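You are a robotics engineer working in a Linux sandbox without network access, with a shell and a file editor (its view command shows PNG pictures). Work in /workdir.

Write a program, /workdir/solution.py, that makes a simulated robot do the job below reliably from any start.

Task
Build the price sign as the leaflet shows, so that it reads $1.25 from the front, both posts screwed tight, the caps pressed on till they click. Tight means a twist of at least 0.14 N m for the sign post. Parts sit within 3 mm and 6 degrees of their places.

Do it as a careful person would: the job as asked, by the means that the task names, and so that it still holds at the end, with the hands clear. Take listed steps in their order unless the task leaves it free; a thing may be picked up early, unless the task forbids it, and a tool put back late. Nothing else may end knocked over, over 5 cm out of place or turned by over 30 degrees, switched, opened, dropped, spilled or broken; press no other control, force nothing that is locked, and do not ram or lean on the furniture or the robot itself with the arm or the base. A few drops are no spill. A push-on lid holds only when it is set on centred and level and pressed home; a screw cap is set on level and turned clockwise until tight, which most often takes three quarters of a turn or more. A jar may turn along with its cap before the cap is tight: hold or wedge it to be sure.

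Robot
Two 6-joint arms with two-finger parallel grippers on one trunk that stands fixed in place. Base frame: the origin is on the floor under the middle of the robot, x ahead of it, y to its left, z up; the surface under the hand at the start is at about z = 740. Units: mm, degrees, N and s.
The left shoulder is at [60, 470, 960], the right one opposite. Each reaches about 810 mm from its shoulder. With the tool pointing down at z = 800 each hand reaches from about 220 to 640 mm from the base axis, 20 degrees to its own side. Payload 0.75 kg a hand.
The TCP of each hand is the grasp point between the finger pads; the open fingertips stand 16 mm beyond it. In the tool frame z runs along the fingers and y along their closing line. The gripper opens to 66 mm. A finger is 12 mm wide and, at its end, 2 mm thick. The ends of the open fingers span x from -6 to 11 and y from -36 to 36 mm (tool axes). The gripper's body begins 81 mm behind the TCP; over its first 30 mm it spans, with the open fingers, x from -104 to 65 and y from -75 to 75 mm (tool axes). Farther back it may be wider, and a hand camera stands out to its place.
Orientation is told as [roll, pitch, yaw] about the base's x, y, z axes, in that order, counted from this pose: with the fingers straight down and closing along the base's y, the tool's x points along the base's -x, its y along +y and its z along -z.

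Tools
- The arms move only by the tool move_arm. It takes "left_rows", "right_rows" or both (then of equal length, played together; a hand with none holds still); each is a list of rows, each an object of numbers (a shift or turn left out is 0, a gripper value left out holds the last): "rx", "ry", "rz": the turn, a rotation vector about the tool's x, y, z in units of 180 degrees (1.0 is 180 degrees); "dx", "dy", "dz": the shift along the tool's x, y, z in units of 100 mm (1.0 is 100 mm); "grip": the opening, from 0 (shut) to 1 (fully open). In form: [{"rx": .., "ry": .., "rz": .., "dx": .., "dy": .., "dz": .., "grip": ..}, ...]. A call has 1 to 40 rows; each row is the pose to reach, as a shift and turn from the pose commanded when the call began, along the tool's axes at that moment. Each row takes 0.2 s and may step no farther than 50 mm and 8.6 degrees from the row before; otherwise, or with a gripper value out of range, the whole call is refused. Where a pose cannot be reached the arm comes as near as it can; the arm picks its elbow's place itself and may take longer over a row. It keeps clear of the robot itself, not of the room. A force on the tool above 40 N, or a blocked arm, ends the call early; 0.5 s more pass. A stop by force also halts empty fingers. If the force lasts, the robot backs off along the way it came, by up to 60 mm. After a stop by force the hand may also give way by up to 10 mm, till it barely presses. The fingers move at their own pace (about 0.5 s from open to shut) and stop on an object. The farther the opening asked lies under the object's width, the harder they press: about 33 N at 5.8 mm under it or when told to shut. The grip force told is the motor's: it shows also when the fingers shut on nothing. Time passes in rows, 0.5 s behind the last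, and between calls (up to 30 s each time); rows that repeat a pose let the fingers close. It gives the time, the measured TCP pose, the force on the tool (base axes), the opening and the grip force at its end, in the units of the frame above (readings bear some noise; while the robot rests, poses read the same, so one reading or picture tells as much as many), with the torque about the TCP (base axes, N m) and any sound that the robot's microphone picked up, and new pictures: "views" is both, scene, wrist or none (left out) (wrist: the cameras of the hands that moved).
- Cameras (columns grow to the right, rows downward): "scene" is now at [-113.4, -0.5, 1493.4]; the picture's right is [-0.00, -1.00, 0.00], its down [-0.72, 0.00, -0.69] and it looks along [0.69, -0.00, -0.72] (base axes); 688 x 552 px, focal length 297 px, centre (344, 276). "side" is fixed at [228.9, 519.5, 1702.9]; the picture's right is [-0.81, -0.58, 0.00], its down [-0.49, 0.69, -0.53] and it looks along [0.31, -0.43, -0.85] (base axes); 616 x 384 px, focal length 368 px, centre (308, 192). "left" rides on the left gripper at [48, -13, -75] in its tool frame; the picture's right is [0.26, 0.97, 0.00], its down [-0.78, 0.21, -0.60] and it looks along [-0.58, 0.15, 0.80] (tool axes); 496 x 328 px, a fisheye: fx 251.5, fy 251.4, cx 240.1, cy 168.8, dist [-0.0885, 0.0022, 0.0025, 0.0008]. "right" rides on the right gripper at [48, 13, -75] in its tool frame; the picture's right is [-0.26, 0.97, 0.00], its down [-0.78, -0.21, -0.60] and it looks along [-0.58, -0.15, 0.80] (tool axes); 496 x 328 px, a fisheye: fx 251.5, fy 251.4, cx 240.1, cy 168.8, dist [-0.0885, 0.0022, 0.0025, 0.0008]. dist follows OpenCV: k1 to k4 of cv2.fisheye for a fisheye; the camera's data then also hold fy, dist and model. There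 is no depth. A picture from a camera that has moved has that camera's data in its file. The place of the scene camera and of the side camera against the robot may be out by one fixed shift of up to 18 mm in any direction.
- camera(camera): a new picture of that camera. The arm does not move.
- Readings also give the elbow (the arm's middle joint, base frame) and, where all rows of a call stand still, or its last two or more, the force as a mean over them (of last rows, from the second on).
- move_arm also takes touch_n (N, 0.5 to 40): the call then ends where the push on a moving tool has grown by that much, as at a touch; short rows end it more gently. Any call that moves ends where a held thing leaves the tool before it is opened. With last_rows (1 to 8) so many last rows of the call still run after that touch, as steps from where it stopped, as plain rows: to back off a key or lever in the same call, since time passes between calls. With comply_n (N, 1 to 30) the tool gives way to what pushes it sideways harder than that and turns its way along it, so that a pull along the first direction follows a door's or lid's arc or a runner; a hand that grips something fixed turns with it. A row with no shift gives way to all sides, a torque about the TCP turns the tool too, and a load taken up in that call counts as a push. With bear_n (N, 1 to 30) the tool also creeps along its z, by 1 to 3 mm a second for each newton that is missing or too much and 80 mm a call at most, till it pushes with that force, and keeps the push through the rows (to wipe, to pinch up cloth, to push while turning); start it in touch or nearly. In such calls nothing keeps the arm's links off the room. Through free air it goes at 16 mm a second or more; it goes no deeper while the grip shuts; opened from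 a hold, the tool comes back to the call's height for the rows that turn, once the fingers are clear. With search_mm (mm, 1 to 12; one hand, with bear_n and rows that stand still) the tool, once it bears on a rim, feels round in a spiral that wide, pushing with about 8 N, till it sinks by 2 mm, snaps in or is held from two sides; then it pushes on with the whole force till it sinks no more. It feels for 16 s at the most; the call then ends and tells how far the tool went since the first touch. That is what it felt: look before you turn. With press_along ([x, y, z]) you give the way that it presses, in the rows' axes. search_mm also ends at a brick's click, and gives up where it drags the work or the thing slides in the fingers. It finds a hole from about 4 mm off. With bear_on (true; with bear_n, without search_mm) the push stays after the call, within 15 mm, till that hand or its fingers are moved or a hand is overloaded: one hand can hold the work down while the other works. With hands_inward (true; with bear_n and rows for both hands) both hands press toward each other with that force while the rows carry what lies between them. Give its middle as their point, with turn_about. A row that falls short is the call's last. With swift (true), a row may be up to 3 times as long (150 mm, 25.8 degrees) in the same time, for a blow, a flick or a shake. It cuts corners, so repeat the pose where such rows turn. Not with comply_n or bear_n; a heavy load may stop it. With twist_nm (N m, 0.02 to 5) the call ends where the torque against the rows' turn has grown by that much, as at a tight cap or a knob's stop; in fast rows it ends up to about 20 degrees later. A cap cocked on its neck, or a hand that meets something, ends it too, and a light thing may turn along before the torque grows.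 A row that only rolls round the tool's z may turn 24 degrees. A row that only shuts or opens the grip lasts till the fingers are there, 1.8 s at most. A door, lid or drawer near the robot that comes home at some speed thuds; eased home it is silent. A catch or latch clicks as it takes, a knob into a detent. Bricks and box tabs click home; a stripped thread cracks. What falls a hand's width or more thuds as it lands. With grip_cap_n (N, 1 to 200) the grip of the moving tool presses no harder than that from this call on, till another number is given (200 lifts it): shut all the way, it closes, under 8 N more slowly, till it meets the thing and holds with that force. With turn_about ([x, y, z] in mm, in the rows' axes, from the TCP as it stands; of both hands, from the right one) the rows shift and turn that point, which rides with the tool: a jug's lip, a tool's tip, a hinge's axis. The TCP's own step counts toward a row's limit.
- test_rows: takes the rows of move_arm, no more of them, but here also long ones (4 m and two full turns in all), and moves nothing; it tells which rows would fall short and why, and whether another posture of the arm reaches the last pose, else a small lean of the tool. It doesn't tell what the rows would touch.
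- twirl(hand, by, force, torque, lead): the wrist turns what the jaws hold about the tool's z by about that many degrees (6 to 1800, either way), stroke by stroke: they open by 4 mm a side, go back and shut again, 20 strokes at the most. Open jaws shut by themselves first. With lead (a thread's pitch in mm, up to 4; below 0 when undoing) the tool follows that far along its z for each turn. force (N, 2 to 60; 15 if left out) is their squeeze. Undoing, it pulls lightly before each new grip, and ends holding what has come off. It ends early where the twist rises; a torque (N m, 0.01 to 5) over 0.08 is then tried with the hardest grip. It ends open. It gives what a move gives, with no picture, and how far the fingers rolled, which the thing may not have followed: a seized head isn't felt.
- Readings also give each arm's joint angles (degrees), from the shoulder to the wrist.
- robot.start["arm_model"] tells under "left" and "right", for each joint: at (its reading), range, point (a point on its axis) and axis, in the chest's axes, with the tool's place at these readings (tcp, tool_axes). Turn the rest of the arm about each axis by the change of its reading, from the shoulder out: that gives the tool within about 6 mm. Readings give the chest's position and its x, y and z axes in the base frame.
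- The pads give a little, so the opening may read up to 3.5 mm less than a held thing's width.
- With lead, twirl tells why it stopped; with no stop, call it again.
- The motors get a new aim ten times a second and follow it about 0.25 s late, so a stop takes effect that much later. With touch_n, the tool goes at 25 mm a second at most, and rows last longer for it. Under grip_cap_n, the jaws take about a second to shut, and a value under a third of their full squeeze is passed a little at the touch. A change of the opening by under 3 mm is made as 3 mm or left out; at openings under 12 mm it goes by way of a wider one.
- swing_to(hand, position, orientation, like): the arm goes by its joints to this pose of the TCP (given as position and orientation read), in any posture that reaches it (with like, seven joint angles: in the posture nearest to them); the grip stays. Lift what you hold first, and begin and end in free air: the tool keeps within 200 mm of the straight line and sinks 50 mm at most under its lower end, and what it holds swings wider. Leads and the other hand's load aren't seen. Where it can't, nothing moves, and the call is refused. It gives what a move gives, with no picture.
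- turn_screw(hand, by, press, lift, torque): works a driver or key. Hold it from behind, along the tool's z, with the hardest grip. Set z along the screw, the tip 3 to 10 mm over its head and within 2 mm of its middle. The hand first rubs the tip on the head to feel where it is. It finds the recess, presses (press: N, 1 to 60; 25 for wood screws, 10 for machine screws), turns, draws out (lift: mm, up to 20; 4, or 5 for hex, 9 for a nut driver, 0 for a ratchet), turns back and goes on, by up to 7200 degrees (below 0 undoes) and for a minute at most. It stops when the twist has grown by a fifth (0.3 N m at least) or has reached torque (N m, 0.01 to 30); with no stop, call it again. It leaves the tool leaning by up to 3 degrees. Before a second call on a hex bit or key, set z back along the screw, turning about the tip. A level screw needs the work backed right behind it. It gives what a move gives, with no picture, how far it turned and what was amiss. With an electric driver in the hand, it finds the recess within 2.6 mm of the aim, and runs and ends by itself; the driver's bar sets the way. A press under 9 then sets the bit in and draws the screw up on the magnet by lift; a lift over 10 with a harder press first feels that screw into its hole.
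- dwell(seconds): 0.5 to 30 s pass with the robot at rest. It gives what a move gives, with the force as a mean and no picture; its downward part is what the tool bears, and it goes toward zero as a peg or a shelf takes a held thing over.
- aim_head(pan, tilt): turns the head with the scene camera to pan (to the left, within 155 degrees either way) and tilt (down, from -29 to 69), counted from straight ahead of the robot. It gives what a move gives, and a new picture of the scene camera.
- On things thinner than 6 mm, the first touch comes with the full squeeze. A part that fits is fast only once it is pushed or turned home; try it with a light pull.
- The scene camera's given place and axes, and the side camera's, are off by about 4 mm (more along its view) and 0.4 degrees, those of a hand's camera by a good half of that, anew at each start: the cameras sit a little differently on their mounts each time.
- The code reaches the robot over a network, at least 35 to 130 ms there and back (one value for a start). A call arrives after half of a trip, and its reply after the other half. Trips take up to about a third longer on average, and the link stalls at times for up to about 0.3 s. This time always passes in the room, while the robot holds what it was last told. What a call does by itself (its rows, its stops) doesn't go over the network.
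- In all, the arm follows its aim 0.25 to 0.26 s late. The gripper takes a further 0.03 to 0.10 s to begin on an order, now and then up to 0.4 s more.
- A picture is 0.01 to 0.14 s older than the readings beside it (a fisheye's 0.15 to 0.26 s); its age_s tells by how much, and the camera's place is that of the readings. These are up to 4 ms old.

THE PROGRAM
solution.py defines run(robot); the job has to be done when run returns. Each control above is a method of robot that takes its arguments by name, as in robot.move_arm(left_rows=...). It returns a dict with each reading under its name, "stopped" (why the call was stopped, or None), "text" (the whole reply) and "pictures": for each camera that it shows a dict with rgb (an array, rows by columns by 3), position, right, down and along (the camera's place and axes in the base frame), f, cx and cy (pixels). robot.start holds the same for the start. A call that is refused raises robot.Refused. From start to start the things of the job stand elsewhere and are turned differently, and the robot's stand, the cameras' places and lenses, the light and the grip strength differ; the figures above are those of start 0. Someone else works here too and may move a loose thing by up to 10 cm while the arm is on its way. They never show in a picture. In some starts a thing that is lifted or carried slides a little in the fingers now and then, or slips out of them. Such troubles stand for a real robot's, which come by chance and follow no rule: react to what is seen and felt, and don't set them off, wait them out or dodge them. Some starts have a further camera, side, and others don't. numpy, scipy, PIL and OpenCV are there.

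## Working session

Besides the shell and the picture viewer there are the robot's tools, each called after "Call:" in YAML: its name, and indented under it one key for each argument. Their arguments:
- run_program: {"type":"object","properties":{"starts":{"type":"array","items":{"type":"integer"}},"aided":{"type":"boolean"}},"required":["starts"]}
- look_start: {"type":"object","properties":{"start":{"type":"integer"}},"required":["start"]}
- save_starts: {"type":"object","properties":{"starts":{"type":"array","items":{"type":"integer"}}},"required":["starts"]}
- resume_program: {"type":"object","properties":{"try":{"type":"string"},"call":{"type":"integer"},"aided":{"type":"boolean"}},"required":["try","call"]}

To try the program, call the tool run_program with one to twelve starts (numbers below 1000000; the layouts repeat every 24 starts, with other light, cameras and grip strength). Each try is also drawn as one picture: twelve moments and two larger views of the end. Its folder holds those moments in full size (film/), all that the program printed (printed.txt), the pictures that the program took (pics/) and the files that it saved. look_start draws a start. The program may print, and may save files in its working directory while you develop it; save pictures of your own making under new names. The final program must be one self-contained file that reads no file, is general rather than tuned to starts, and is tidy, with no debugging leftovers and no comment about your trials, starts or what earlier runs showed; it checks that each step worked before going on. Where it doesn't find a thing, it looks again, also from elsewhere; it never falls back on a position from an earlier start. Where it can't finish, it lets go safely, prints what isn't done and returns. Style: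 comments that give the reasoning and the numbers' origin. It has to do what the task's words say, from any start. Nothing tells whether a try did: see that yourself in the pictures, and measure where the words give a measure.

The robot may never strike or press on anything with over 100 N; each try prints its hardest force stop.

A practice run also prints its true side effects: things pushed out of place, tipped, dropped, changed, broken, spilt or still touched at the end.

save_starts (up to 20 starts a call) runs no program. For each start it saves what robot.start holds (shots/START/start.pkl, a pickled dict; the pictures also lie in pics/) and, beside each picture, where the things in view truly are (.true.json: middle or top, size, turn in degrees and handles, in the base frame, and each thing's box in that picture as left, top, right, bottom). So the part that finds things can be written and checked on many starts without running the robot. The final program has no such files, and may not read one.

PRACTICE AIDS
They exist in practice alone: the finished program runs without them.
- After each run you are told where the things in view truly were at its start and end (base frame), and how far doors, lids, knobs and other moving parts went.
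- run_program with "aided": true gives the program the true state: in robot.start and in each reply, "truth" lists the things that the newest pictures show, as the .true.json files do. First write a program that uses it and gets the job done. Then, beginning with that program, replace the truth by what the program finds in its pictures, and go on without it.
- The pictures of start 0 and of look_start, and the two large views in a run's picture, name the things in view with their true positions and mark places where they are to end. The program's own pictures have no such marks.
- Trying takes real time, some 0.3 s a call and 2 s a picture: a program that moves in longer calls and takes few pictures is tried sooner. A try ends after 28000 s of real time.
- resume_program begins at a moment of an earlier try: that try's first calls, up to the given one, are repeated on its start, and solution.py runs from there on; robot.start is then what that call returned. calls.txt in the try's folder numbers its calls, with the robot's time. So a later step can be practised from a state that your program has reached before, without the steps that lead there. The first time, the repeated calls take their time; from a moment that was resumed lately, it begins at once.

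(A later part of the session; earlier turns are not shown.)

```bash
cd /workdir && cp bak/final032.py solution.py && for d in runs/037_*; do echo "== $d"; grep -h '^!!\|^FAILED\|^SLOTS\|^UP\|^DROPPED\|^CONTRAST\|Error' $d/log.txt | cut -c1-150; done | head -230
```

```text
== runs/037_start236
SLOTS tile rail ' without slots' False est [ 359.3 -244.6  750.2] true@59 [357.0, -244.0, 750.0] yaw 53.0 tilt 0
CONTRAST tile rail -0.0012224912643432617
SLOTS tile rail ' on its side' False est [ 342.8 -118.3  752. ] true@89 [340.0, -118.0, 752.0] yaw -16.0 tilt 90
CONTRAST tile rail -0.0127524733543396
SLOTS tile rail ' without slots' False est [ 338.6 -156.2  750.1] true@119 [336.0, -155.0, 750.0] yaw 30.0 tilt 180
CONTRAST tile rail -0.025312483310699463
SLOTS tile rail ' on its side' False est [ 344.6 -101.9  752. ] true@152 [341.0, -101.0, 752.0] yaw 30.0 tilt 90
CONTRAST tile rail 1.0554391145706177
SLOTS tile rail ' without slots' True est [ 408.2 -140.7  750.2] true@181 [405.0, -139.0, 750.0] yaw -74.0 tilt 0
UP tile rail est [ 408.2 -140.7  750.2] true@181 [405.0, -139.0, 750.0] yaw -74.0 tilt 0
DROPPED [([464.0, -147.0, 765.0], -124.0, 8)]
!! #200 t=384.8 drop 1 of the grooved rail: dropped on purpose @ job relocate set_down
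CONTRAST grooved rail 1.4527385234832764
SLOTS grooved rail ' without slots' True est [ 466.5 -149.1  765.1] true@212 [464.0, -147.0, 765.0] yaw -124.0 tilt 8
UP grooved rail est [ 466.5 -149.1  765.1] true@212 [464.0, -147.0, 765.0] yaw -124.0 tilt 8
DROPPED [([376.0, -95.0, 750.0], -55.0, 0)]
!! #229 t=442.9 drop 2 of the tile rail: dropped on purpose @ job relocate set_down
CONTRAST tile rail 1.5341756343841553
SLOTS tile rail ' without slots' True est [378.9 -96.3 750.1] true@241 [376.0, -95.0, 750.0] yaw -55.0 tilt 0
UP tile rail est [378.9 -96.3 750.1] true@241 [376.0, -95.0, 750.0] yaw -55.0 tilt 0
DROPPED [([424.0, -94.0, 764.0], -74.0, 103)]
!! #260 t=516.8 drop 3 of the grooved rail: dropped on purpose @ job relocate set_down
CONTRAST grooved rail 0.0041435956954956055
SLOTS grooved rail ' on its side' False est [430.6 -89.1 752. ] true@270 [424.0, -94.0, 764.0] yaw -74.0 tilt 103
!! #273 t=542.3 drop 3 of the grooved rail: the grooved rail is not where it was @ job turn_up fetch take close_in confirm
CONTRAST grooved rail 0.01111823320388794
SLOTS grooved rail ' on its side' False est [430.8 -89.2 751.9] true@282 [424.0, -94.0, 764.0] yaw -74.0 tilt 103
CONTRAST grooved rail -0.023493021726608276
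SLOTS grooved rail ' without slots' False est [ 366.5 -218.9  751.2] true@309 [363.0, -219.0, 751.0] yaw 150.0 tilt 180
CONTRAST grooved rail -0.005033314228057861
SLOTS grooved rail ' on its side' False est [ 366.7 -241.7  752. ] true@336 [364.0, -241.0, 752.0] yaw 180.0 tilt 90
!! #339 t=661.4 drop 3 of the grooved rail: the grooved rail is not where it was @ job turn_up fetch take close_in confirm
CONTRAST grooved rail 0.00011056661605834961
SLOTS grooved rail ' on its side' False est [ 367.8 -241.9  752.2] true@345 [364.0, -241.0, 752.0] yaw 180.0 tilt 90
!! #348 t=677.0 drop 3 of the grooved rail: the grooved rail is not where it was @ job turn_up fetch take close_in confirm
FAILED drop 3 of the grooved rail
DROPPED [([357.0, -74.0, 750.0], -64.0, 0)]
!! #368 t=706.6 drop 4 of the tile rail: dropped on purpose @ job relocate set_down
CONTRAST tile rail 1.2699737548828125
SLOTS tile rail ' without slots' True est [360.6 -75.4 750.2] true@378 [357.0, -74.0, 750.0] yaw -64.0 tilt 0
UP tile rail est [360.6 -75.4 750.2] true@378 [357.0, -74.0, 750.0] yaw -64.0 tilt 0
DROPPED [([369.0, -261.0, 751.0], -179.0, 0)]
!! #395 t=745.5 drop 5 of the grooved rail: dropped on purpose @ job relocate set_down
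CONTRAST grooved rail 1.0466737747192383
SLOTS grooved rail ' without slots' True est [ 371.6 -262.   751.2] true@407 [369.0, -261.0, 751.0] yaw -179.0 tilt 0
UP grooved rail est [ 371.6 -262.   751.2] true@407 [369.0, -261.0, 751.0] yaw -179.0 tilt 0
== runs/037_start237
!! #45 t=81.7 bringing the base within reach: the base is not where it was @ <lambda> place_base pull confirm
SLOTS grooved rail ' without slots' False est [ 534.1 -259.2  751.1] true@102 [534.0, -256.0, 751.0] yaw -94.0 tilt 0
CONTRAST grooved rail -0.02140742540359497
SLOTS grooved rail ' on its side' False est [343.4 -57.7 752. ] true@131 [343.0, -55.0, 752.0] yaw -178.0 tilt 90
CONTRAST grooved rail -0.13156618177890778
SLOTS grooved rail ' without slots' False est [363.1 -52.3 751.2] true@148 [361.0, -49.0, 778.0] yaw -180.0 tilt 144
CONTRAST grooved rail -0.04369088634848595
SLOTS grooved rail ' on its side' False est [345.9 -62.  752. ] true@189 [346.0, -59.0, 752.0] yaw -179.0 tilt 90
CONTRAST grooved rail 1.9893903732299805
SLOTS grooved rail ' without slots' True est [365.4 -56.7 751.2] true@217 [365.0, -54.0, 751.0] yaw -180.0 tilt 0
UP grooved rail est [365.4 -56.7 751.2] true@217 [365.0, -54.0, 751.0] yaw -180.0 tilt 0
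DROPPED [([448.0, -227.0, 750.0], -76.0, 0)]
!! #234 t=418.5 drop 1 of the tile rail: dropped on purpose @ job relocate set_down
CONTRAST tile rail 0.8655275106430054
SLOTS tile rail ' without slots' True est [ 447.8 -230.4  750.2] true@244 [448.0, -227.0, 750.0] yaw -76.0 tilt 0
UP tile rail est [ 447.8 -230.4  750.2] true@244 [448.0, -227.0, 750.0] yaw -76.0 tilt 0
DROPPED [([341.0, -57.0, 751.0], 156.0, 0)]
!! #263 t=465.1 drop 2 of the grooved rail: dropped on purpose @ job relocate set_down
CONTRAST grooved rail 0.7988629341125488
SLOTS grooved rail ' without slots' True est [342.4 -59.4 751.1] true@273 [341.0, -57.0, 751.0] yaw 156.0 tilt 0
UP grooved rail est [342.4 -59.4 751.1] true@273 [341.0, -57.0, 751.0] yaw 156.0 tilt 0
DROPPED [([416.0, -196.0, 750.0], -120.0, 0)]
!! #290 t=505.7 drop 3 of the tile rail: dropped on purpose @ job relocate set_down
CONTRAST tile rail 1.537935733795166
SLOTS tile rail ' without slots' True est [ 416.3 -198.4  750.1] true@302 [416.0, -196.0, 750.0] yaw -120.0 tilt 0
UP tile rail est [ 416.3 -198.4  750.1] true@302 [416.0, -196.0, 750.0] yaw -120.0 tilt 0
DROPPED [([335.0, -43.0, 752.0], 160.0, 90)]
!! #319 t=558.4 drop 4 of the grooved rail: dropped on purpose @ job relocate set_down
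CONTRAST grooved rail -0.003185669658705592
SLOTS grooved rail ' on its side' False est [334.6 -44.5 752.1] true@333 [335.0, -43.0, 752.0] yaw 160.0 tilt 90
CONTRAST grooved rail -0.030501127243041992
SLOTS grooved rail ' on its side' False est [343.  -31.3 752. ] true@361 [343.0, -30.0, 752.0] yaw 174.0 tilt 90
CONTRAST grooved rail 2.020176887512207
SLOTS grooved rail ' without slots' True est [341.1 -36.7 751.2] true@391 [341.0, -35.0, 751.0] yaw -178.0 tilt 0
UP grooved rail est [341.1 -36.7 751.2] true@391 [341.0, -35.0, 751.0] yaw -178.0 tilt 0
DROPPED [([410.0, -188.0, 750.0], -130.0, 0)]
!! #408 t=720.8 drop 5 of the tile rail: dropped on purpose @ job relocate set_down
CONTRAST tile rail 1.2472724914550781
SLOTS tile rail ' without slots' True est [ 410.4 -190.4  750.2] true@418 [410.0, -188.0, 750.0] yaw -130.0 tilt 0
UP tile rail est [ 410.4 -190.4  750.2] true@418 [410.0, -188.0, 750.0] yaw -130.0 tilt 0
== runs/037_start238
SLOTS grooved rail ' without slots' False est [ 481.6 -285.3  751.2] true@66 [484.0, -284.0, 751.0] yaw 99.0 tilt 0
CONTRAST grooved rail -0.03344937786459923
SLOTS grooved rail ' on its side' False est [422.7 -58.6 752. ] true@95 [426.0, -58.0, 752.0] yaw 1.0 tilt 90
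CONTRAST grooved rail -0.15432532131671906
SLOTS grooved rail ' without slots' False est [424.4 -20.3 751.2] true@125 [428.0, -20.0, 751.0] yaw 1.0 tilt 180
CONTRAST grooved rail -0.013581912033259869
SLOTS grooved rail ' on its side' False est [446.3 -62.9 752. ] true@156 [450.0, -61.0, 752.0] yaw 0.0 tilt 90
CONTRAST grooved rail 1.4181264638900757
SLOTS grooved rail ' without slots' True est [444.8 -58.9 751.2] true@184 [448.0, -58.0, 751.0] yaw 0.0 tilt 0
UP grooved rail est [444.8 -58.9 751.2] true@184 [448.0, -58.0, 751.0] yaw 0.0 tilt 0
DROPPED [([376.0, -218.0, 750.0], 102.0, 0)]
!! #201 t=363.3 drop 1 of the tile rail: dropped on purpose @ job relocate set_down
CONTRAST tile rail 1.6605288982391357
SLOTS tile rail ' without slots' True est [ 373.7 -219.2  750.2] true@214 [376.0, -218.0, 750.0] yaw 102.0 tilt 0
UP tile rail est [ 373.7 -219.2  750.2] true@214 [376.0, -218.0, 750.0] yaw 102.0 tilt 0
DROPPED [([415.0, -40.0, 751.0], -2.0, 0)]
!! #232 t=418.1 drop 2 of the grooved rail: dropped on purpose @ job relocate set_down
CONTRAST grooved rail 1.388502597808838
SLOTS grooved rail ' without slots' True est [414.  -40.9 751.2] true@246 [415.0, -40.0, 751.0] yaw -2.0 tilt 0
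UP grooved rail est [414.  -40.9 751.2] true@246 [415.0, -40.0, 751.0] yaw -2.0 tilt 0
DROPPED [([377.0, -218.0, 750.0], 94.0, 0)]
!! #264 t=475.8 drop 3 of the tile rail: dropped on purpose @ job relocate set_down
CONTRAST tile rail 0.8603100180625916
SLOTS tile rail ' without slots' True est [ 375.1 -219.7  750.2] true@274 [377.0, -218.0, 750.0] yaw 94.0 tilt 0
UP tile rail est [ 375.1 -219.7  750.2] true@274 [377.0, -218.0, 750.0] yaw 94.0 tilt 0
DROPPED [([417.0, -71.0, 752.0], -10.0, 90)]
!! #293 t=524.1 drop 4 of the grooved rail: dropped on purpose @ job relocate set_down
CONTRAST grooved rail -0.0029693245887756348
SLOTS grooved rail ' on its side' False est [414.6 -71.3 752. ] true@309 [417.0, -71.0, 752.0] yaw -10.0 tilt 90
!! #313 t=583.0 drop 4 of the grooved rail: the grooved rail is not where it was @ job turn_up fetch take close_in confirm
CONTRAST grooved rail -0.0029717087745666504
SLOTS grooved rail ' on its side' False est [414.9 -70.9 752.1] true@319 [417.0, -71.0, 752.0] yaw -10.0 tilt 90
CONTRAST grooved rail -0.06147193908691406
SLOTS grooved rail ' without slots' False est [467.1 -51.8 751.1] true@350 [470.0, -51.0, 751.0] yaw -16.0 tilt 180
CONTRAST grooved rail -0.01941448450088501
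SLOTS grooved rail ' on its side' False est [495.7 -42.6 752. ] true@382 [498.0, -41.0, 752.0] yaw -15.0 tilt 90
CONTRAST grooved rail 1.4075745344161987
SLOTS grooved rail ' without slots' True est [439.8 -17.4 751.2] true@434 [443.0, -17.0, 751.0] yaw 0.0 tilt 0
UP grooved rail est [439.8 -17.4 751.2] true@434 [443.0, -17.0, 751.0] yaw 0.0 tilt 0
DROPPED [([418.0, -215.0, 750.0], 99.0, 180)]
!! #451 t=838.3 drop 5 of the tile rail: dropped on purpose @ job relocate set_down
== runs/037_start239
SLOTS tile rail ' without slots' False est [ 687.3 -348.5  750.2] true@61 [684.0, -351.0, 750.0] yaw 7.0 tilt 0
CONTRAST tile rail -0.11955111473798752
SLOTS tile rail ' on its side' False est [327.6 -41.5 752. ] true@109 [341.0, -44.0, 752.0] yaw 1.0 tilt 90
CONTRAST tile rail 8.038111991481856e-05
SLOTS tile rail ' without slots' False est [381.3 -34.3 750.2] true@139 [379.0, -37.0, 750.0] yaw 0.0 tilt 180
CONTRAST tile rail -0.09141659736633301
SLOTS tile rail ' on its side' False est [345.4 -36.8 752. ] true@167 [343.0, -39.0, 752.0] yaw 1.0 tilt 90
CONTRAST tile rail 0.9937021136283875
SLOTS tile rail ' without slots' True est [360.5 -43.1 750.2] true@203 [358.0, -46.0, 750.0] yaw 1.0 tilt 0
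UP tile rail est [360.5 -43.1 750.2] true@203 [358.0, -46.0, 750.0] yaw 1.0 tilt 0
DROPPED [([538.0, -147.0, 751.0], 73.0, 0)]
!! #221 t=428.9 drop 1 of the grooved rail: dropped on purpose @ job relocate set_down
CONTRAST grooved rail 1.2566031217575073
SLOTS grooved rail ' without slots' True est [ 541.  -143.6  751.2] true@233 [538.0, -147.0, 751.0] yaw 73.0 tilt 0
UP grooved rail est [ 541.  -143.6  751.2] true@233 [538.0, -147.0, 751.0] yaw 73.0 tilt 0
DROPPED [([359.0, -20.0, 750.0], -2.0, 0)]
!! #253 t=484.9 drop 2 of the tile rail: dropped on purpose @ job relocate set_down
CONTRAST tile rail 1.357387900352478
SLOTS tile rail ' without slots' True est [361.1 -16.1 750.2] true@265 [359.0, -20.0, 750.0] yaw -2.0 tilt 0
UP tile rail est [361.1 -16.1 750.2] true@265 [359.0, -20.0, 750.0] yaw -2.0 tilt 0
DROPPED [([455.0, -91.0, 764.0], 123.0, 7)]
!! #285 t=543.6 drop 3 of the grooved rail: dropped on purpose @ job relocate set_down
CONTRAST grooved rail 1.2592198848724365
SLOTS grooved rail ' without slots' True est [457.3 -87.5 764.6] true@295 [455.0, -91.0, 764.0] yaw 123.0 tilt 7
UP grooved rail est [457.3 -87.5 764.6] true@295 [455.0, -91.0, 764.0] yaw 123.0 tilt 7
DROPPED [([347.0, -16.0, 760.0], 42.0, 5)]
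!! #313 t=595.7 drop 4 of the tile rail: dropped on purpose @ job relocate set_down
CONTRAST tile rail 0.8253942728042603
SLOTS tile rail ' without slots' True est [349.5 -13.1 761.3] true@328 [347.0, -16.0, 760.0] yaw 42.0 tilt 5
UP tile rail est [349.5 -13.1 761.3] true@328 [347.0, -16.0, 760.0] yaw 42.0 tilt 5
DROPPED [([388.0, -129.0, 751.0], -166.0, 0)]
!! #346 t=670.9 drop 5 of the grooved rail: dropped on purpose @ job relocate set_down
CONTRAST grooved rail 1.072187066078186
SLOTS grooved rail ' without slots' True est [ 391.1 -126.   751.2] true@361 [388.0, -129.0, 751.0] yaw -166.0 tilt 0
UP grooved rail est [ 391.1 -126.   751.2] true@361 [388.0, -129.0, 751.0] yaw -166.0 tilt 0
== runs/037_start240
!! #71 t=149.9 bringing the base within reach: the base is not where it was @ <lambda> place_base pull confirm
SLOTS grooved rail ' without slots' False est [ 501.8 -232.1  751.1] true@141 [499.0, -236.0, 751.0] yaw -95.0 tilt 0
CONTRAST grooved rail 0.007794499397277832
SLOTS grooved rail ' on its side' False est [ 383.1 -175.6  752. ] true@170 [381.0, -179.0, 752.0] yaw 150.0 tilt 90
CONTRAST grooved rail -0.07194480299949646
SLOTS grooved rail ' without slots' False est [ 383.4 -165.3  751.2] true@202 [382.0, -169.0, 751.0] yaw 166.0 tilt 180
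CONTRAST grooved rail 0.0008441805839538574
SLOTS grooved rail ' on its side' False est [ 388.2 -173.9  752. ] true@230 [386.0, -177.0, 752.0] yaw 150.0 tilt 90
CONTRAST grooved rail 1.092440128326416
SLOTS grooved rail ' without slots' True est [ 374.6 -194.9  751.2] true@258 [373.0, -198.0, 751.0] yaw 162.0 tilt 0
UP grooved rail est [ 374.6 -194.9  751.2] true@258 [373.0, -198.0, 751.0] yaw 162.0 tilt 0
DROPPED [([314.0, -41.0, 750.0], -41.0, 0)]
!! #277 t=550.9 drop 1 of the tile rail: dropped on purpose @ job relocate set_down
CONTRAST tile rail 0.9962868690490723
SLOTS tile rail ' without slots' True est [315.2 -38.3 750.1] true@287 [314.0, -41.0, 750.0] yaw -41.0 tilt 0
UP tile rail est [315.2 -38.3 750.1] true@287 [314.0, -41.0, 750.0] yaw -41.0 tilt 0
!! #290 t=574.9 drop 2 of the grooved rail: the grooved rail is not where it was @ job relocate take close_in confirm
CONTRAST grooved rail 0.01388096809387207
SLOTS grooved rail ' without slots' False est [ 284.  -121.3  751.2] true@299 [301.0, -131.0, 751.0] yaw 163.0 tilt 0
CONTRAST grooved rail 0.01196068525314331
SLOTS grooved rail ' on its side' False est [ 367.5 -157.4  752. ] true@328 [366.0, -161.0, 752.0] yaw 167.0 tilt 90
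CONTRAST grooved rail -0.04303538799285889
SLOTS grooved rail ' without slots' False est [ 364.  -160.8  751.2] true@358 [363.0, -164.0, 751.0] yaw 167.0 tilt 180
CONTRAST grooved rail -0.006488800048828125
SLOTS grooved rail ' on its side' False est [ 346.9 -150.1  752. ] true@385 [346.0, -154.0, 752.0] yaw 164.0 tilt 90
!! #401 t=803.4 drop 2 of the grooved rail: the right arm was stopped: stopped in row 20 (right hand): the held thing left the tool; the commanded pos
CONTRAST grooved rail -0.003088712692260742
SLOTS grooved rail ' on its side' False est [ 382.3 -142.6  752. ] true@413 [381.0, -146.0, 752.0] yaw -177.0 tilt 90
== runs/037_start241
SLOTS grooved rail ' without slots' False est [ 432.9 -284.8  751.2] true@151 [432.0, -286.0, 751.0] yaw -101.0 tilt 0
CONTRAST grooved rail 0.031606197357177734
SLOTS grooved rail ' on its side' False est [ 362.3 -301.6  752. ] true@180 [361.0, -301.0, 752.0] yaw -135.0 tilt 90
CONTRAST grooved rail -0.09026018530130386
SLOTS grooved rail ' without slots' False est [ 357.  -295.3  751.2] true@207 [356.0, -295.0, 751.0] yaw -135.0 tilt 180
CONTRAST grooved rail 0.00029352307319641113
SLOTS grooved rail ' on its side' False est [ 502.3 -164.2  752.1] true@238 [503.0, -166.0, 752.0] yaw 90.0 tilt 90
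!! #241 t=417.1 drop 0 of the grooved rail: the grooved rail is not where it was @ job turn_up fetch take close_in confirm
CONTRAST grooved rail 0.019664287567138672
SLOTS grooved rail ' on its side' False est [ 502.3 -163.6  752.3] true@248 [503.0, -166.0, 752.0] yaw 90.0 tilt 90
CONTRAST grooved rail 0.978104829788208
SLOTS grooved rail ' without slots' True est [ 353.  -297.7  751.2] true@277 [352.0, -299.0, 751.0] yaw -135.0 tilt 0
UP grooved rail est [ 353.  -297.7  751.2] true@277 [352.0, -299.0, 751.0] yaw -135.0 tilt 0
DROPPED [([316.0, -140.0, 750.0], 92.0, 0)]
!! #295 t=516.3 drop 1 of the tile rail: dropped on purpose @ job relocate set_down
CONTRAST tile rail 1.0128719806671143
SLOTS tile rail ' without slots' True est [ 316.4 -139.5  750.2] true@305 [316.0, -140.0, 750.0] yaw 92.0 tilt 0
UP tile rail est [ 316.4 -139.5  750.2] true@305 [316.0, -140.0, 750.0] yaw 92.0 tilt 0
DROPPED [([378.0, -243.0, 751.0], -116.0, 0)]
!! #322 t=555.9 drop 2 of the grooved rail: dropped on purpose @ job relocate set_down
CONTRAST grooved rail 0.8222479820251465
SLOTS grooved rail ' without slots' True est [ 379.7 -242.5  751.1] true@332 [378.0, -243.0, 751.0] yaw -116.0 tilt 0
UP grooved rail est [ 379.7 -242.5  751.1] true@332 [378.0, -243.0, 751.0] yaw -116.0 tilt 0
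DROPPED [([299.0, -149.0, 750.0], 13.0, 0)]
!! #350 t=604.9 drop 3 of the tile rail: dropped on purpose @ job relocate set_down
CONTRAST tile rail 1.0903245210647583
SLOTS tile rail ' without slots' True est [ 299.  -148.9  750.2] true@360 [299.0, -149.0, 750.0] yaw 13.0 tilt 0
UP tile rail est [ 299.  -148.9  750.2] true@360 [299.0, -149.0, 750.0] yaw 13.0 tilt 0
DROPPED [([384.0, -235.0, 751.0], -130.0, 0)]
!! #379 t=647.1 drop 4 of the grooved rail: dropped on purpose @ job relocate set_down
CONTRAST grooved rail 0.7432917356491089
SLOTS grooved rail ' without slots' True est [ 385.  -234.5  751.1] true@389 [384.0, -235.0, 751.0] yaw -130.0 tilt 0
UP grooved rail est [ 385.  -234.5  751.1] true@389 [384.0, -235.0, 751.0] yaw -130.0 tilt 0
DROPPED [([306.0, -151.0, 762.0], -60.0, 6)]
```

```bash
cd /workdir && cmp bak/final032.py solution.py && echo "solution = final032"; ls -d runs/037_*; for s in 241 242 243 244 245; do echo "== $s"; grep -h '^!!\|^FAILED\|^SLOTS\|^DROPPED\|Error' runs/037_start$s/log.txt | grep -v "on purpose" | cut -c1-135 | sed 's/ without slots/ws/; s/ on its side/side/; s/grooved rail/G/g; s/tile rail/T/g'; done | tail -78
```

```text
solution = final032
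runs/037_start236
runs/037_start237
runs/037_start238
runs/037_start239
runs/037_start240
runs/037_start241
runs/037_start242
runs/037_start243
runs/037_start244
runs/037_start245
DROPPED [([378.0, -243.0, 751.0], -116.0, 0)]
SLOTS G 'ws' True est [ 379.7 -242.5  751.1] true@332 [378.0, -243.0, 751.0] yaw -116.0 tilt 0
DROPPED [([299.0, -149.0, 750.0], 13.0, 0)]
SLOTS T 'ws' True est [ 299.  -148.9  750.2] true@360 [299.0, -149.0, 750.0] yaw 13.0 tilt 0
DROPPED [([384.0, -235.0, 751.0], -130.0, 0)]
SLOTS G 'ws' True est [ 385.  -234.5  751.1] true@389 [384.0, -235.0, 751.0] yaw -130.0 tilt 0
DROPPED [([306.0, -151.0, 762.0], -60.0, 6)]
SLOTS T 'ws' True est [ 306.2 -150.4  762. ] true@419 [306.0, -151.0, 762.0] yaw -60.0 tilt 6
== 242
SLOTS G 'ws' False est [ 324.6 -208.5  751.2] true@98 [321.0, -207.0, 751.0] yaw -64.0 tilt 0
SLOTS G 'side' False est [328.3 -79.5 752. ] true@128 [340.0, -74.0, 752.0] yaw -165.0 tilt 90
SLOTS G 'side' False est [323.7 -76.7 752. ] true@157 [341.0, -63.0, 751.0] yaw -149.0 tilt 180
SLOTS G 'side' False est [365.9 -70.2 752. ] true@188 [362.0, -68.0, 752.0] yaw -150.0 tilt 90
SLOTS G 'ws' True est [342.9 -77.1 751.2] true@217 [340.0, -75.0, 751.0] yaw -150.0 tilt 0
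DROPPED [([547.0, -300.0, 750.0], 87.0, 0)]
SLOTS T 'ws' True est [ 551.7 -302.   750.1] true@243 [547.0, -300.0, 750.0] yaw 87.0 tilt 0
DROPPED [([336.0, -58.0, 759.0], -116.0, 4)]
SLOTS G 'ws' True est [339.1 -60.  760.2] true@273 [336.0, -58.0, 759.0] yaw -116.0 tilt 4
DROPPED [([522.0, -220.0, 750.0], 84.0, 0)]
SLOTS T 'ws' True est [ 525.7 -221.2  750.1] true@304 [522.0, -220.0, 750.0] yaw 84.0 tilt 0
DROPPED [([335.0, -40.0, 760.0], -79.0, 4)]
SLOTS G 'side' True est [337.4 -35.1 763.4] true@333 [335.0, -40.0, 760.0] yaw -79.0 tilt 4
DROPPED [([418.0, -134.0, 750.0], 88.0, 0)]
SLOTS T 'ws' True est [ 422.5 -136.3  750.1] true@361 [418.0, -134.0, 750.0] yaw 88.0 tilt 0
== 243
!! #91 t=155.2 bringing the base within reach: the base is not where it was @ <lambda> place_base pull confirm
SLOTS T 'ws' False est [334.9 -86.9 750. ] true@116 [338.0, -89.0, 750.0] yaw 103.0 tilt 0
SLOTS T 'side' False est [ 377.9 -336.8  752. ] true@146 [380.0, -341.0, 752.0] yaw 180.0 tilt 90
SLOTS T 'ws' False est [ 297.2 -260.9  750.1] true@174 [299.0, -266.0, 750.0] yaw 60.0 tilt 180
SLOTS T 'side' False est [ 243.5 -241.5  752. ] true@201 [246.0, -246.0, 752.0] yaw 91.0 tilt 90
SLOTS T 'ws' True est [ 337.5 -302.6  750.1] true@228 [340.0, -306.0, 750.0] yaw 165.0 tilt 0
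DROPPED [([433.0, -158.0, 751.0], -95.0, 0)]
SLOTS G 'ws' True est [ 429.9 -153.5  751.1] true@259 [433.0, -158.0, 751.0] yaw -95.0 tilt 0
DROPPED [([344.0, -306.0, 750.0], 157.0, 0)]
SLOTS T 'ws' True est [ 341.7 -301.8  750.1] true@288 [344.0, -306.0, 750.0] yaw 157.0 tilt 0
DROPPED [([405.0, -112.0, 751.0], -139.0, 0)]
SLOTS G 'ws' True est [ 401.8 -107.3  751.2] true@319 [405.0, -112.0, 751.0] yaw -139.0 tilt 0
DROPPED [([362.0, -242.0, 752.0], -175.0, 90)]
SLOTS T 'side' False est [ 360.5 -237.4  752. ] true@349 [362.0, -242.0, 752.0] yaw -175.0 tilt 90
SLOTS T 'ws' True est [ 339.5 -238.4  750.1] true@376 [340.0, -243.0, 750.0] yaw 15.0 tilt 0
DROPPED [([379.0, -85.0, 751.0], -159.0, 0)]
SLOTS G 'ws' True est [375.8 -80.3 751.1] true@407 [379.0, -85.0, 751.0] yaw -159.0 tilt 0
== 244
!! #76 t=118.3 bringing the base within reach: the base is not where it was @ <lambda> place_base pull confirm
SLOTS T 'ws' False est [296.5 -20.8 750.1] true@148 [297.0, -21.0, 750.0] yaw 120.0 tilt 0
SLOTS T 'side' False est [381.6 -19.5 752. ] true@178 [382.0, -21.0, 752.0] yaw -1.0 tilt 90
SLOTS T 'ws' False est [ 490.8 -161.8  750.2] true@209 [490.0, -164.0, 750.0] yaw -90.0 tilt 180
SLOTS T 'side' False est [379.2 -21.1 752. ] true@239 [379.0, -22.0, 752.0] yaw -1.0 tilt 90
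SLOTS T 'ws' True est [ 526.  -141.6  750.2] true@271 [525.0, -144.0, 750.0] yaw -90.0 tilt 0
DROPPED [([372.0, -319.0, 751.0], -129.0, 0)]
SLOTS G 'ws' True est [ 374.8 -318.   751.1] true@301 [372.0, -319.0, 751.0] yaw -129.0 tilt 0
DROPPED [([453.0, -83.0, 750.0], -76.0, 0)]
SLOTS T 'ws' True est [453.7 -81.6 750.2] true@335 [453.0, -83.0, 750.0] yaw -76.0 tilt 0
DROPPED [([375.0, -318.0, 751.0], -137.0, 0)]
SLOTS G 'ws' True est [ 377.7 -316.7  751.1] true@364 [375.0, -318.0, 751.0] yaw -137.0 tilt 0
DROPPED [([456.0, -85.0, 750.0], -77.0, 0)]
SLOTS T 'ws' True est [457.3 -83.1 750.1] true@394 [456.0, -85.0, 750.0] yaw -77.0 tilt 0
DROPPED [([375.0, -307.0, 751.0], -149.0, 0)]
SLOTS G 'ws' True est [ 377.9 -306.1  751.2] true@424 [375.0, -307.0, 751.0] yaw -149.0 tilt 0
== 245
SLOTS T 'ws' False est [ 474.2 -229.2  750.1] true@76 [473.0, -227.0, 750.0] yaw -96.0 tilt 0
SLOTS T 'side' False est [ 355.5 -335.3  752. ] true@105 [342.0, -336.0, 752.0] yaw 14.0 tilt 90
SLOTS T 'ws' False est [479.8 -52.3 750.2] true@135 [479.0, -51.0, 750.0] yaw -179.0 tilt 180
SLOTS T 'ws' False est [ 357.  -334.8  750.1] true@166 [342.0, -336.0, 752.0] yaw 15.0 tilt 90
SLOTS T 'ws' True est [ 524.5 -111.2  750.1] true@195 [523.0, -110.0, 750.0] yaw 90.0 tilt 0
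DROPPED [([393.0, -141.0, 751.0], -57.0, 180)]
SLOTS G 'ws' False est [ 393.8 -142.3  751.1] true@223 [393.0, -141.0, 751.0] yaw -57.0 tilt 180
SLOTS G 'side' False est [331.9 -82.7 752. ] true@252 [347.0, -76.0, 752.0] yaw -165.0 tilt 90
SLOTS G 'ws' True est [380.3 -35.6 751.2] true@282 [380.0, -34.0, 751.0] yaw 180.0 tilt 0
DROPPED [([521.0, -110.0, 750.0], 86.0, 0)]
SLOTS T 'ws' True est [ 522.2 -111.7  750.2] true@307 [521.0, -110.0, 750.0] yaw 86.0 tilt 0
DROPPED [([352.0, -34.0, 760.0], -140.0, 90)]
SLOTS G 'ws' False est [353.2 -35.4 760.8] true@343 [352.0, -34.0, 760.0] yaw -140.0 tilt 90
SLOTS G 'ws' False est [340.8 -66.8 751.2] true@359 [338.0, -70.0, 774.0] yaw -166.0 tilt 145
SLOTS G 'side' False est [347.1 -80.8 752. ] true@400 [346.0, -78.0, 752.0] yaw -165.0 tilt 90
!! #411 t=757.7 drop 3 of the G: the G has slipped out @ job turn_up fetch take check_hold
SLOTS G 'side' False est [348.  -83.4 752. ] true@423 [346.0, -82.0, 752.0] yaw -167.0 tilt 90
SLOTS G 'side' True est [363.  -94.2 752. ] true@450 [363.0, -93.0, 751.0] yaw -165.0 tilt 0
```

```bash
cd /workdir && awk '/^UP tile rail est \[315/,/SLOTS grooved rail . without/' runs/037_start240/log.txt | cut -c1-210; echo; grep -n -B9 '^!! #339\|^!! #348\|^!! #273' runs/037_start236/log.txt | grep "look\|!!" | cut -c1-200; grep -B6 '^!! #313' runs/037_start238/log.txt | grep "look\|!!"| cut -c1-200;  grep -B6 '^!! #241' runs/037_start241/log.txt | grep "look\|!!"| cut -c1-200; grep -n "^SEEN" src/*.py
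```

```text
UP tile rail est [315.2 -38.3 750.1] true@287 [314.0, -41.0, 750.0] yaw -41.0 tilt 0
== drop 2 of the grooved rail #287 t=567.1 cpu=195
 >take #287 t=567.1 ('right', 'grooved rail', array([ 0.,  0., 11.]), 0, 0, 'est [ 374.6 -194.8  751.1] true@287 [373.0, -198.0, 751.0] yaw 162.0 tilt 0')
    look #290 r: rack 0.74/262 d0.6, Trail 0.93/132 d0.7, tile 0.91/26 d0.1, tile 0.74/52 d0.3, tile 0.83/18 d0.0, Grail 0.00/223 d0.0, pt 0.93/40 d1.8
!! #290 t=574.9 drop 2 of the grooved rail: the grooved rail is not where it was @ job relocate take close_in confirm
 >get_clear #290 t=574.9 [('grooved rail', array([ 375., -195.,  740.]))]
    look #292 l: cap 0.76/17 d0.6
    look #293 r: rack 0.84/260 d1.0, Trail 0.94/131 d0.2, tile 0.75/26 d0.2, tile 0.85/54 d0.2, pt 0.83/39 d0.7, tile 0.68/19 d0.0
 <search #293 t=577.3 ('grooved rail', False, '')
 <search #293 t=577.3 ('grooved rail', True, 'est [ 284.1 -120.9  751.2] true@293 [301.0, -131.0, 751.0] yaw 163.0 tilt 0')
 >peer #293 t=577.3 [ 284.14 -120.92  740.  ]
    look #296 r: base 0.83/44 d1.7, Trail 0.97/176 d0.8, Grail 0.87/106 d0.7
 >peer #296 t=590.3 [ 284.   -121.21  740.01]
    look #299 r: base 0.82/45 d0.2, Trail 0.97/172 d0.2, Grail 0.88/110 d0.2
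CONTRAST grooved rail 0.01388096809387207
SLOTS grooved rail ' without slots' False est [ 284.  -121.3  751.2] true@299 [301.0, -131.0, 751.0] yaw 163.0 tilt 0

178-    look #267 r: rack 0.95/528 d0.6, Trail 0.90/235 d0.1, Grail 0.74/169 d9.7, tile 0.98/43 d0.0, tile 0.98/44 d0.2, tile 0.98/41 d0.1, tile 0.97/43 d0.1, tile 0.99/46 d0.1, tile 1.00/41 d0.0, pt 
180-    look #270 r: rack 0.96/506 d0.5, Trail 0.85/240 d0.3, Grail 0.79/175 d0.3, tile 0.95/30 d0.1, tile 0.98/41 d0.1, tile 0.97/41 d0.0, tile 0.98/50 d0.1, tile 0.99/44 d0.1, tile 0.97/45 d0.0, pt 
184-    look #273 r: base 0.76/212 d0.9, Trail 0.80/149 d0.4, cap 1.00/11 d0.3, cap 1.00/17 d0.6, post 0.95/41 d0.2, post 0.95/35 d0.1, Grail 0.37/152 d0.9
185:!! #273 t=542.3 drop 3 of the grooved rail: the grooved rail is not where it was @ job turn_up fetch take close_in confirm
226-    look #333 r: Trail 0.98/124 d0.4, Grail 0.98/190 d0.4
228-    look #336 r: Trail 0.98/115 d0.2, Grail 0.96/183 d0.3
232-    look #339 r: rack 0.84/353 d1.0, Trail 0.96/192 d0.9, tile 0.93/54 d0.4, tile 0.89/50 d0.4, tile 0.89/44 d0.2, Grail 0.32/166 d1.0, pt 0.62/27 d0.3
233:!! #339 t=661.4 drop 3 of the grooved rail: the grooved rail is not where it was @ job turn_up fetch take close_in confirm
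235-    look #341 l: post 0.93/31 d0.1
236-    look #342 r: rack 0.84/362 d0.6, Trail 0.94/188 d0.4, Grail 0.70/170 d2.5, tile 0.95/53 d0.3, tile 0.99/48 d0.3, tile 0.91/44 d0.1, pt 0.67/29 d0.1
238-    look #345 r: Trail 0.96/153 d0.8, Grail 0.95/128 d1.5
242-    look #348 r: rack 0.86/372 d0.7, Trail 0.95/194 d0.6, tile 0.96/50 d0.3, tile 0.99/48 d0.2, tile 0.95/44 d0.1, Grail 0.25/196 d0.3, pt 0.80/31 d0.6
243:!! #348 t=677.0 drop 3 of the grooved rail: the grooved rail is not where it was @ job turn_up fetch take close_in confirm
    look #309 l: base 0.99/141 d0.2, Trail 0.97/145 d0.1, Grail 0.90/191 d0.3, post 0.78/32 d0.0, post 0.86/78 d0.2
    look #313 r: rack 0.68/330 d2.3, base 0.71/86 d1.7, Trail 0.96/299 d0.5, Grail 0.28/166 d0.2, tile 0.60/66 d0.1, tile 0.63/59 d0.2, tile 0.36/31 d0.2
!! #313 t=583.0 drop 4 of the grooved rail: the grooved rail is not where it was @ job turn_up fetch take close_in confirm
    look #238 r: rack 0.93/470 d0.4, Trail 0.87/76 d0.2, Grail 0.95/184 d0.2, tile 1.00/34 d0.1, tile 0.97/35 d0.1, tile 0.98/26 d0.0, tile 0.98/41 d0.0, tile 0.93/56 d0.1, tile 0.93/43 d0.2, pt 1.00/
    look #241 r: rack 0.93/398 d1.1, base 0.78/75 d0.6, Trail 0.95/93 d0.1, tile 0.96/59 d0.5, tile 1.00/81 d0.3, tile 0.91/35 d0.2, Grail 0.31/160 d0.4, tile 0.56/32 d0.0
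!! #241 t=417.1 drop 0 of the grooved rail: the grooved rail is not where it was @ job turn_up fetch take close_in confirm
src/h_room.py:192:SEEN = 0.45  # the share of a thing's outline that has to be found; clutter gives up to about 0.35
```

```bash
cd /workdir && python - <<'EOF'
import cv2, numpy as np, glob
fs=[glob.glob('runs/037_start%s/dbg/%04d_*.jpg'%a)[0] for a in (('236',339),('238',313),('240',299),('241',241))]
ims=[cv2.resize(cv2.imread(f),None,fx=.8,fy=.8,interpolation=cv2.INTER_AREA) for f in fs]
cv2.imwrite('v/a.png',np.vstack([np.hstack(ims[:2]),np.hstack(ims[2:])]))
EOF
sed -n 150,237p src/h_room.py
```

```text
        # Large, clear things first: once they have placed the camera, small ones are not mistaken.
        near.sort(key=lambda body: FITTING_ORDER.index(body.kind))
        # One straight edge is easily taken for the next, so things with parts in them are first placed as a whole.
        holders = [body for body in near if body.parent is None and self.riders(body)]
        for body in holders:
            hiders, options = self.hiders(camera, body, True), dict(shape=self.whole(body), trueness=0.7)
            match = self.belief.match(view, camera, body, hiders, **options)
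            if match and len(match.outline.pixels) > 70:
                matches[body] = match = self.widened(match, view, camera, body, hiders, **options)
                if match.share > 0.6:
                    self.belief.accept(match, camera, body)
        for first_round in (True, False):
            for body in list(near):
                hiders = self.hiders(camera, body)
                match = self.belief.match(view, camera, body, hiders)
                if match is None:
                    if not first_round or matches:
                        near.remove(body)
                    continue
                if first_round and (match.share < 0.7 or match.reach > 10 and len(match.outline.pixels) < 70):
                    continue
                if body not in holders:
                    match = self.widened(match, view, camera, body, hiders)
                if match.share >= (SEEN if match.reach <= 10 else 0.6):
                    self.belief.accept(match, camera, body)
                matches.setdefault(body, match)
                near.remove(body)
        return matches

    def calibrate_camera(self, arm):
        """The open fingers show how the camera sits on the hand."""
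        view = View(self.robot.camera(camera=arm.hand)["pictures"][arm.hand])
        fingers = Shape()
        fingers.edges = np.vstack([FINGER_OUTLINE[side].edges + np.eye(14)[1] * side * arm.opening / 2
                                   for side in (-1, 1)])
        hand = self.belief.add(Body("fingers", pose(), arm), np.zeros(6))
        match = self.belief.match(view, arm.camera, hand, [], shape=fingers)
        if match and match.share > SEEN:
            self.belief.accept(match, arm.camera, hand)


NEAR = 480.0  # farther things are too small in a picture to be measured
SEEN = 0.45  # the share of a thing's outline that has to be found; clutter gives up to about 0.35


def flushness(body):
    """A card lies flush with the pads, so it is better known out of their plane than a thick part is."""
    return np.where(sigmas((0, 1, 0), (1, 0, 1)) * body.kind.endswith("card"), 0.25, 1.0)


def on_table(body, shift, angle):
    """The covariance of a thing that may have slid and turned on the table by so many mm and degrees."""
    propped = body.place[2, 3] > TABLE + 3
    rise, tilt = (0.5, 0.5) if not upright(body.place) else (2.0, 1.5) if propped else (0.1, 0.05)
    angle = 0.0 if upright(body.place) and body.kind in ROUND else angle
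    return spread_about(pose(R=body.place[:3, :3].T), sigmas((shift, shift, rise), (tilt, tilt, angle)))


FITTING_ORDER = ["base", "rack", "stand", "header card", "tile rail", "grooved rail", "foot card", "tile",
                 "point tile", "cap", "post"]


def above_table(solids):
    return min(np.min(shape.skin @ T[2, :3]) + T[2, 3] for shape, T in solids) - TABLE


def ladder(hand, q, back, lifts):
    """Ever higher postures: the tool goes back along its fingers, then straight up, drawn in as far as the arm's
    reach requires; from there on the whole arm swings up."""
    T, rungs = forward(hand, q) @ pose((0, 0, -back)), [q]
    inward = unit((SHOULDER[hand] - T[:3, 3] + T[:3, 2] * WRIST_TO_TCP) * (1, 1, 0))
    for by in (0, *lifts) if back else lifts:
        lifted = (joints(hand, shifted(T, by * (UP + share * inward))) for share in (0, 0.25, 0.5))
        rungs += [p for p in lifted if reserve(p) >= min(0, reserve(q)) and np.abs(p - q).max() < 100][:1]
    while len(rungs) < 7 and rungs[-1][1] - 8 > LOWEST[1]:
        rungs.append(rungs[-1] - (0, 8, 0, 0, 0, 0))
    return rungs


def joint_line(corners):
    path = [corners[0]]
    for a, b in zip(corners, corners[1:]):
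        span = np.abs(b - a) @ (9, 9, 7, 2.5, 3.5, 1.8)  # about how many mm the hand's far points move
        if span > 1e-6:
            path += list(np.linspace(a, b, int(span / 22) + 2)[1:])
    return path if len(path) > 1 else path * 2
```

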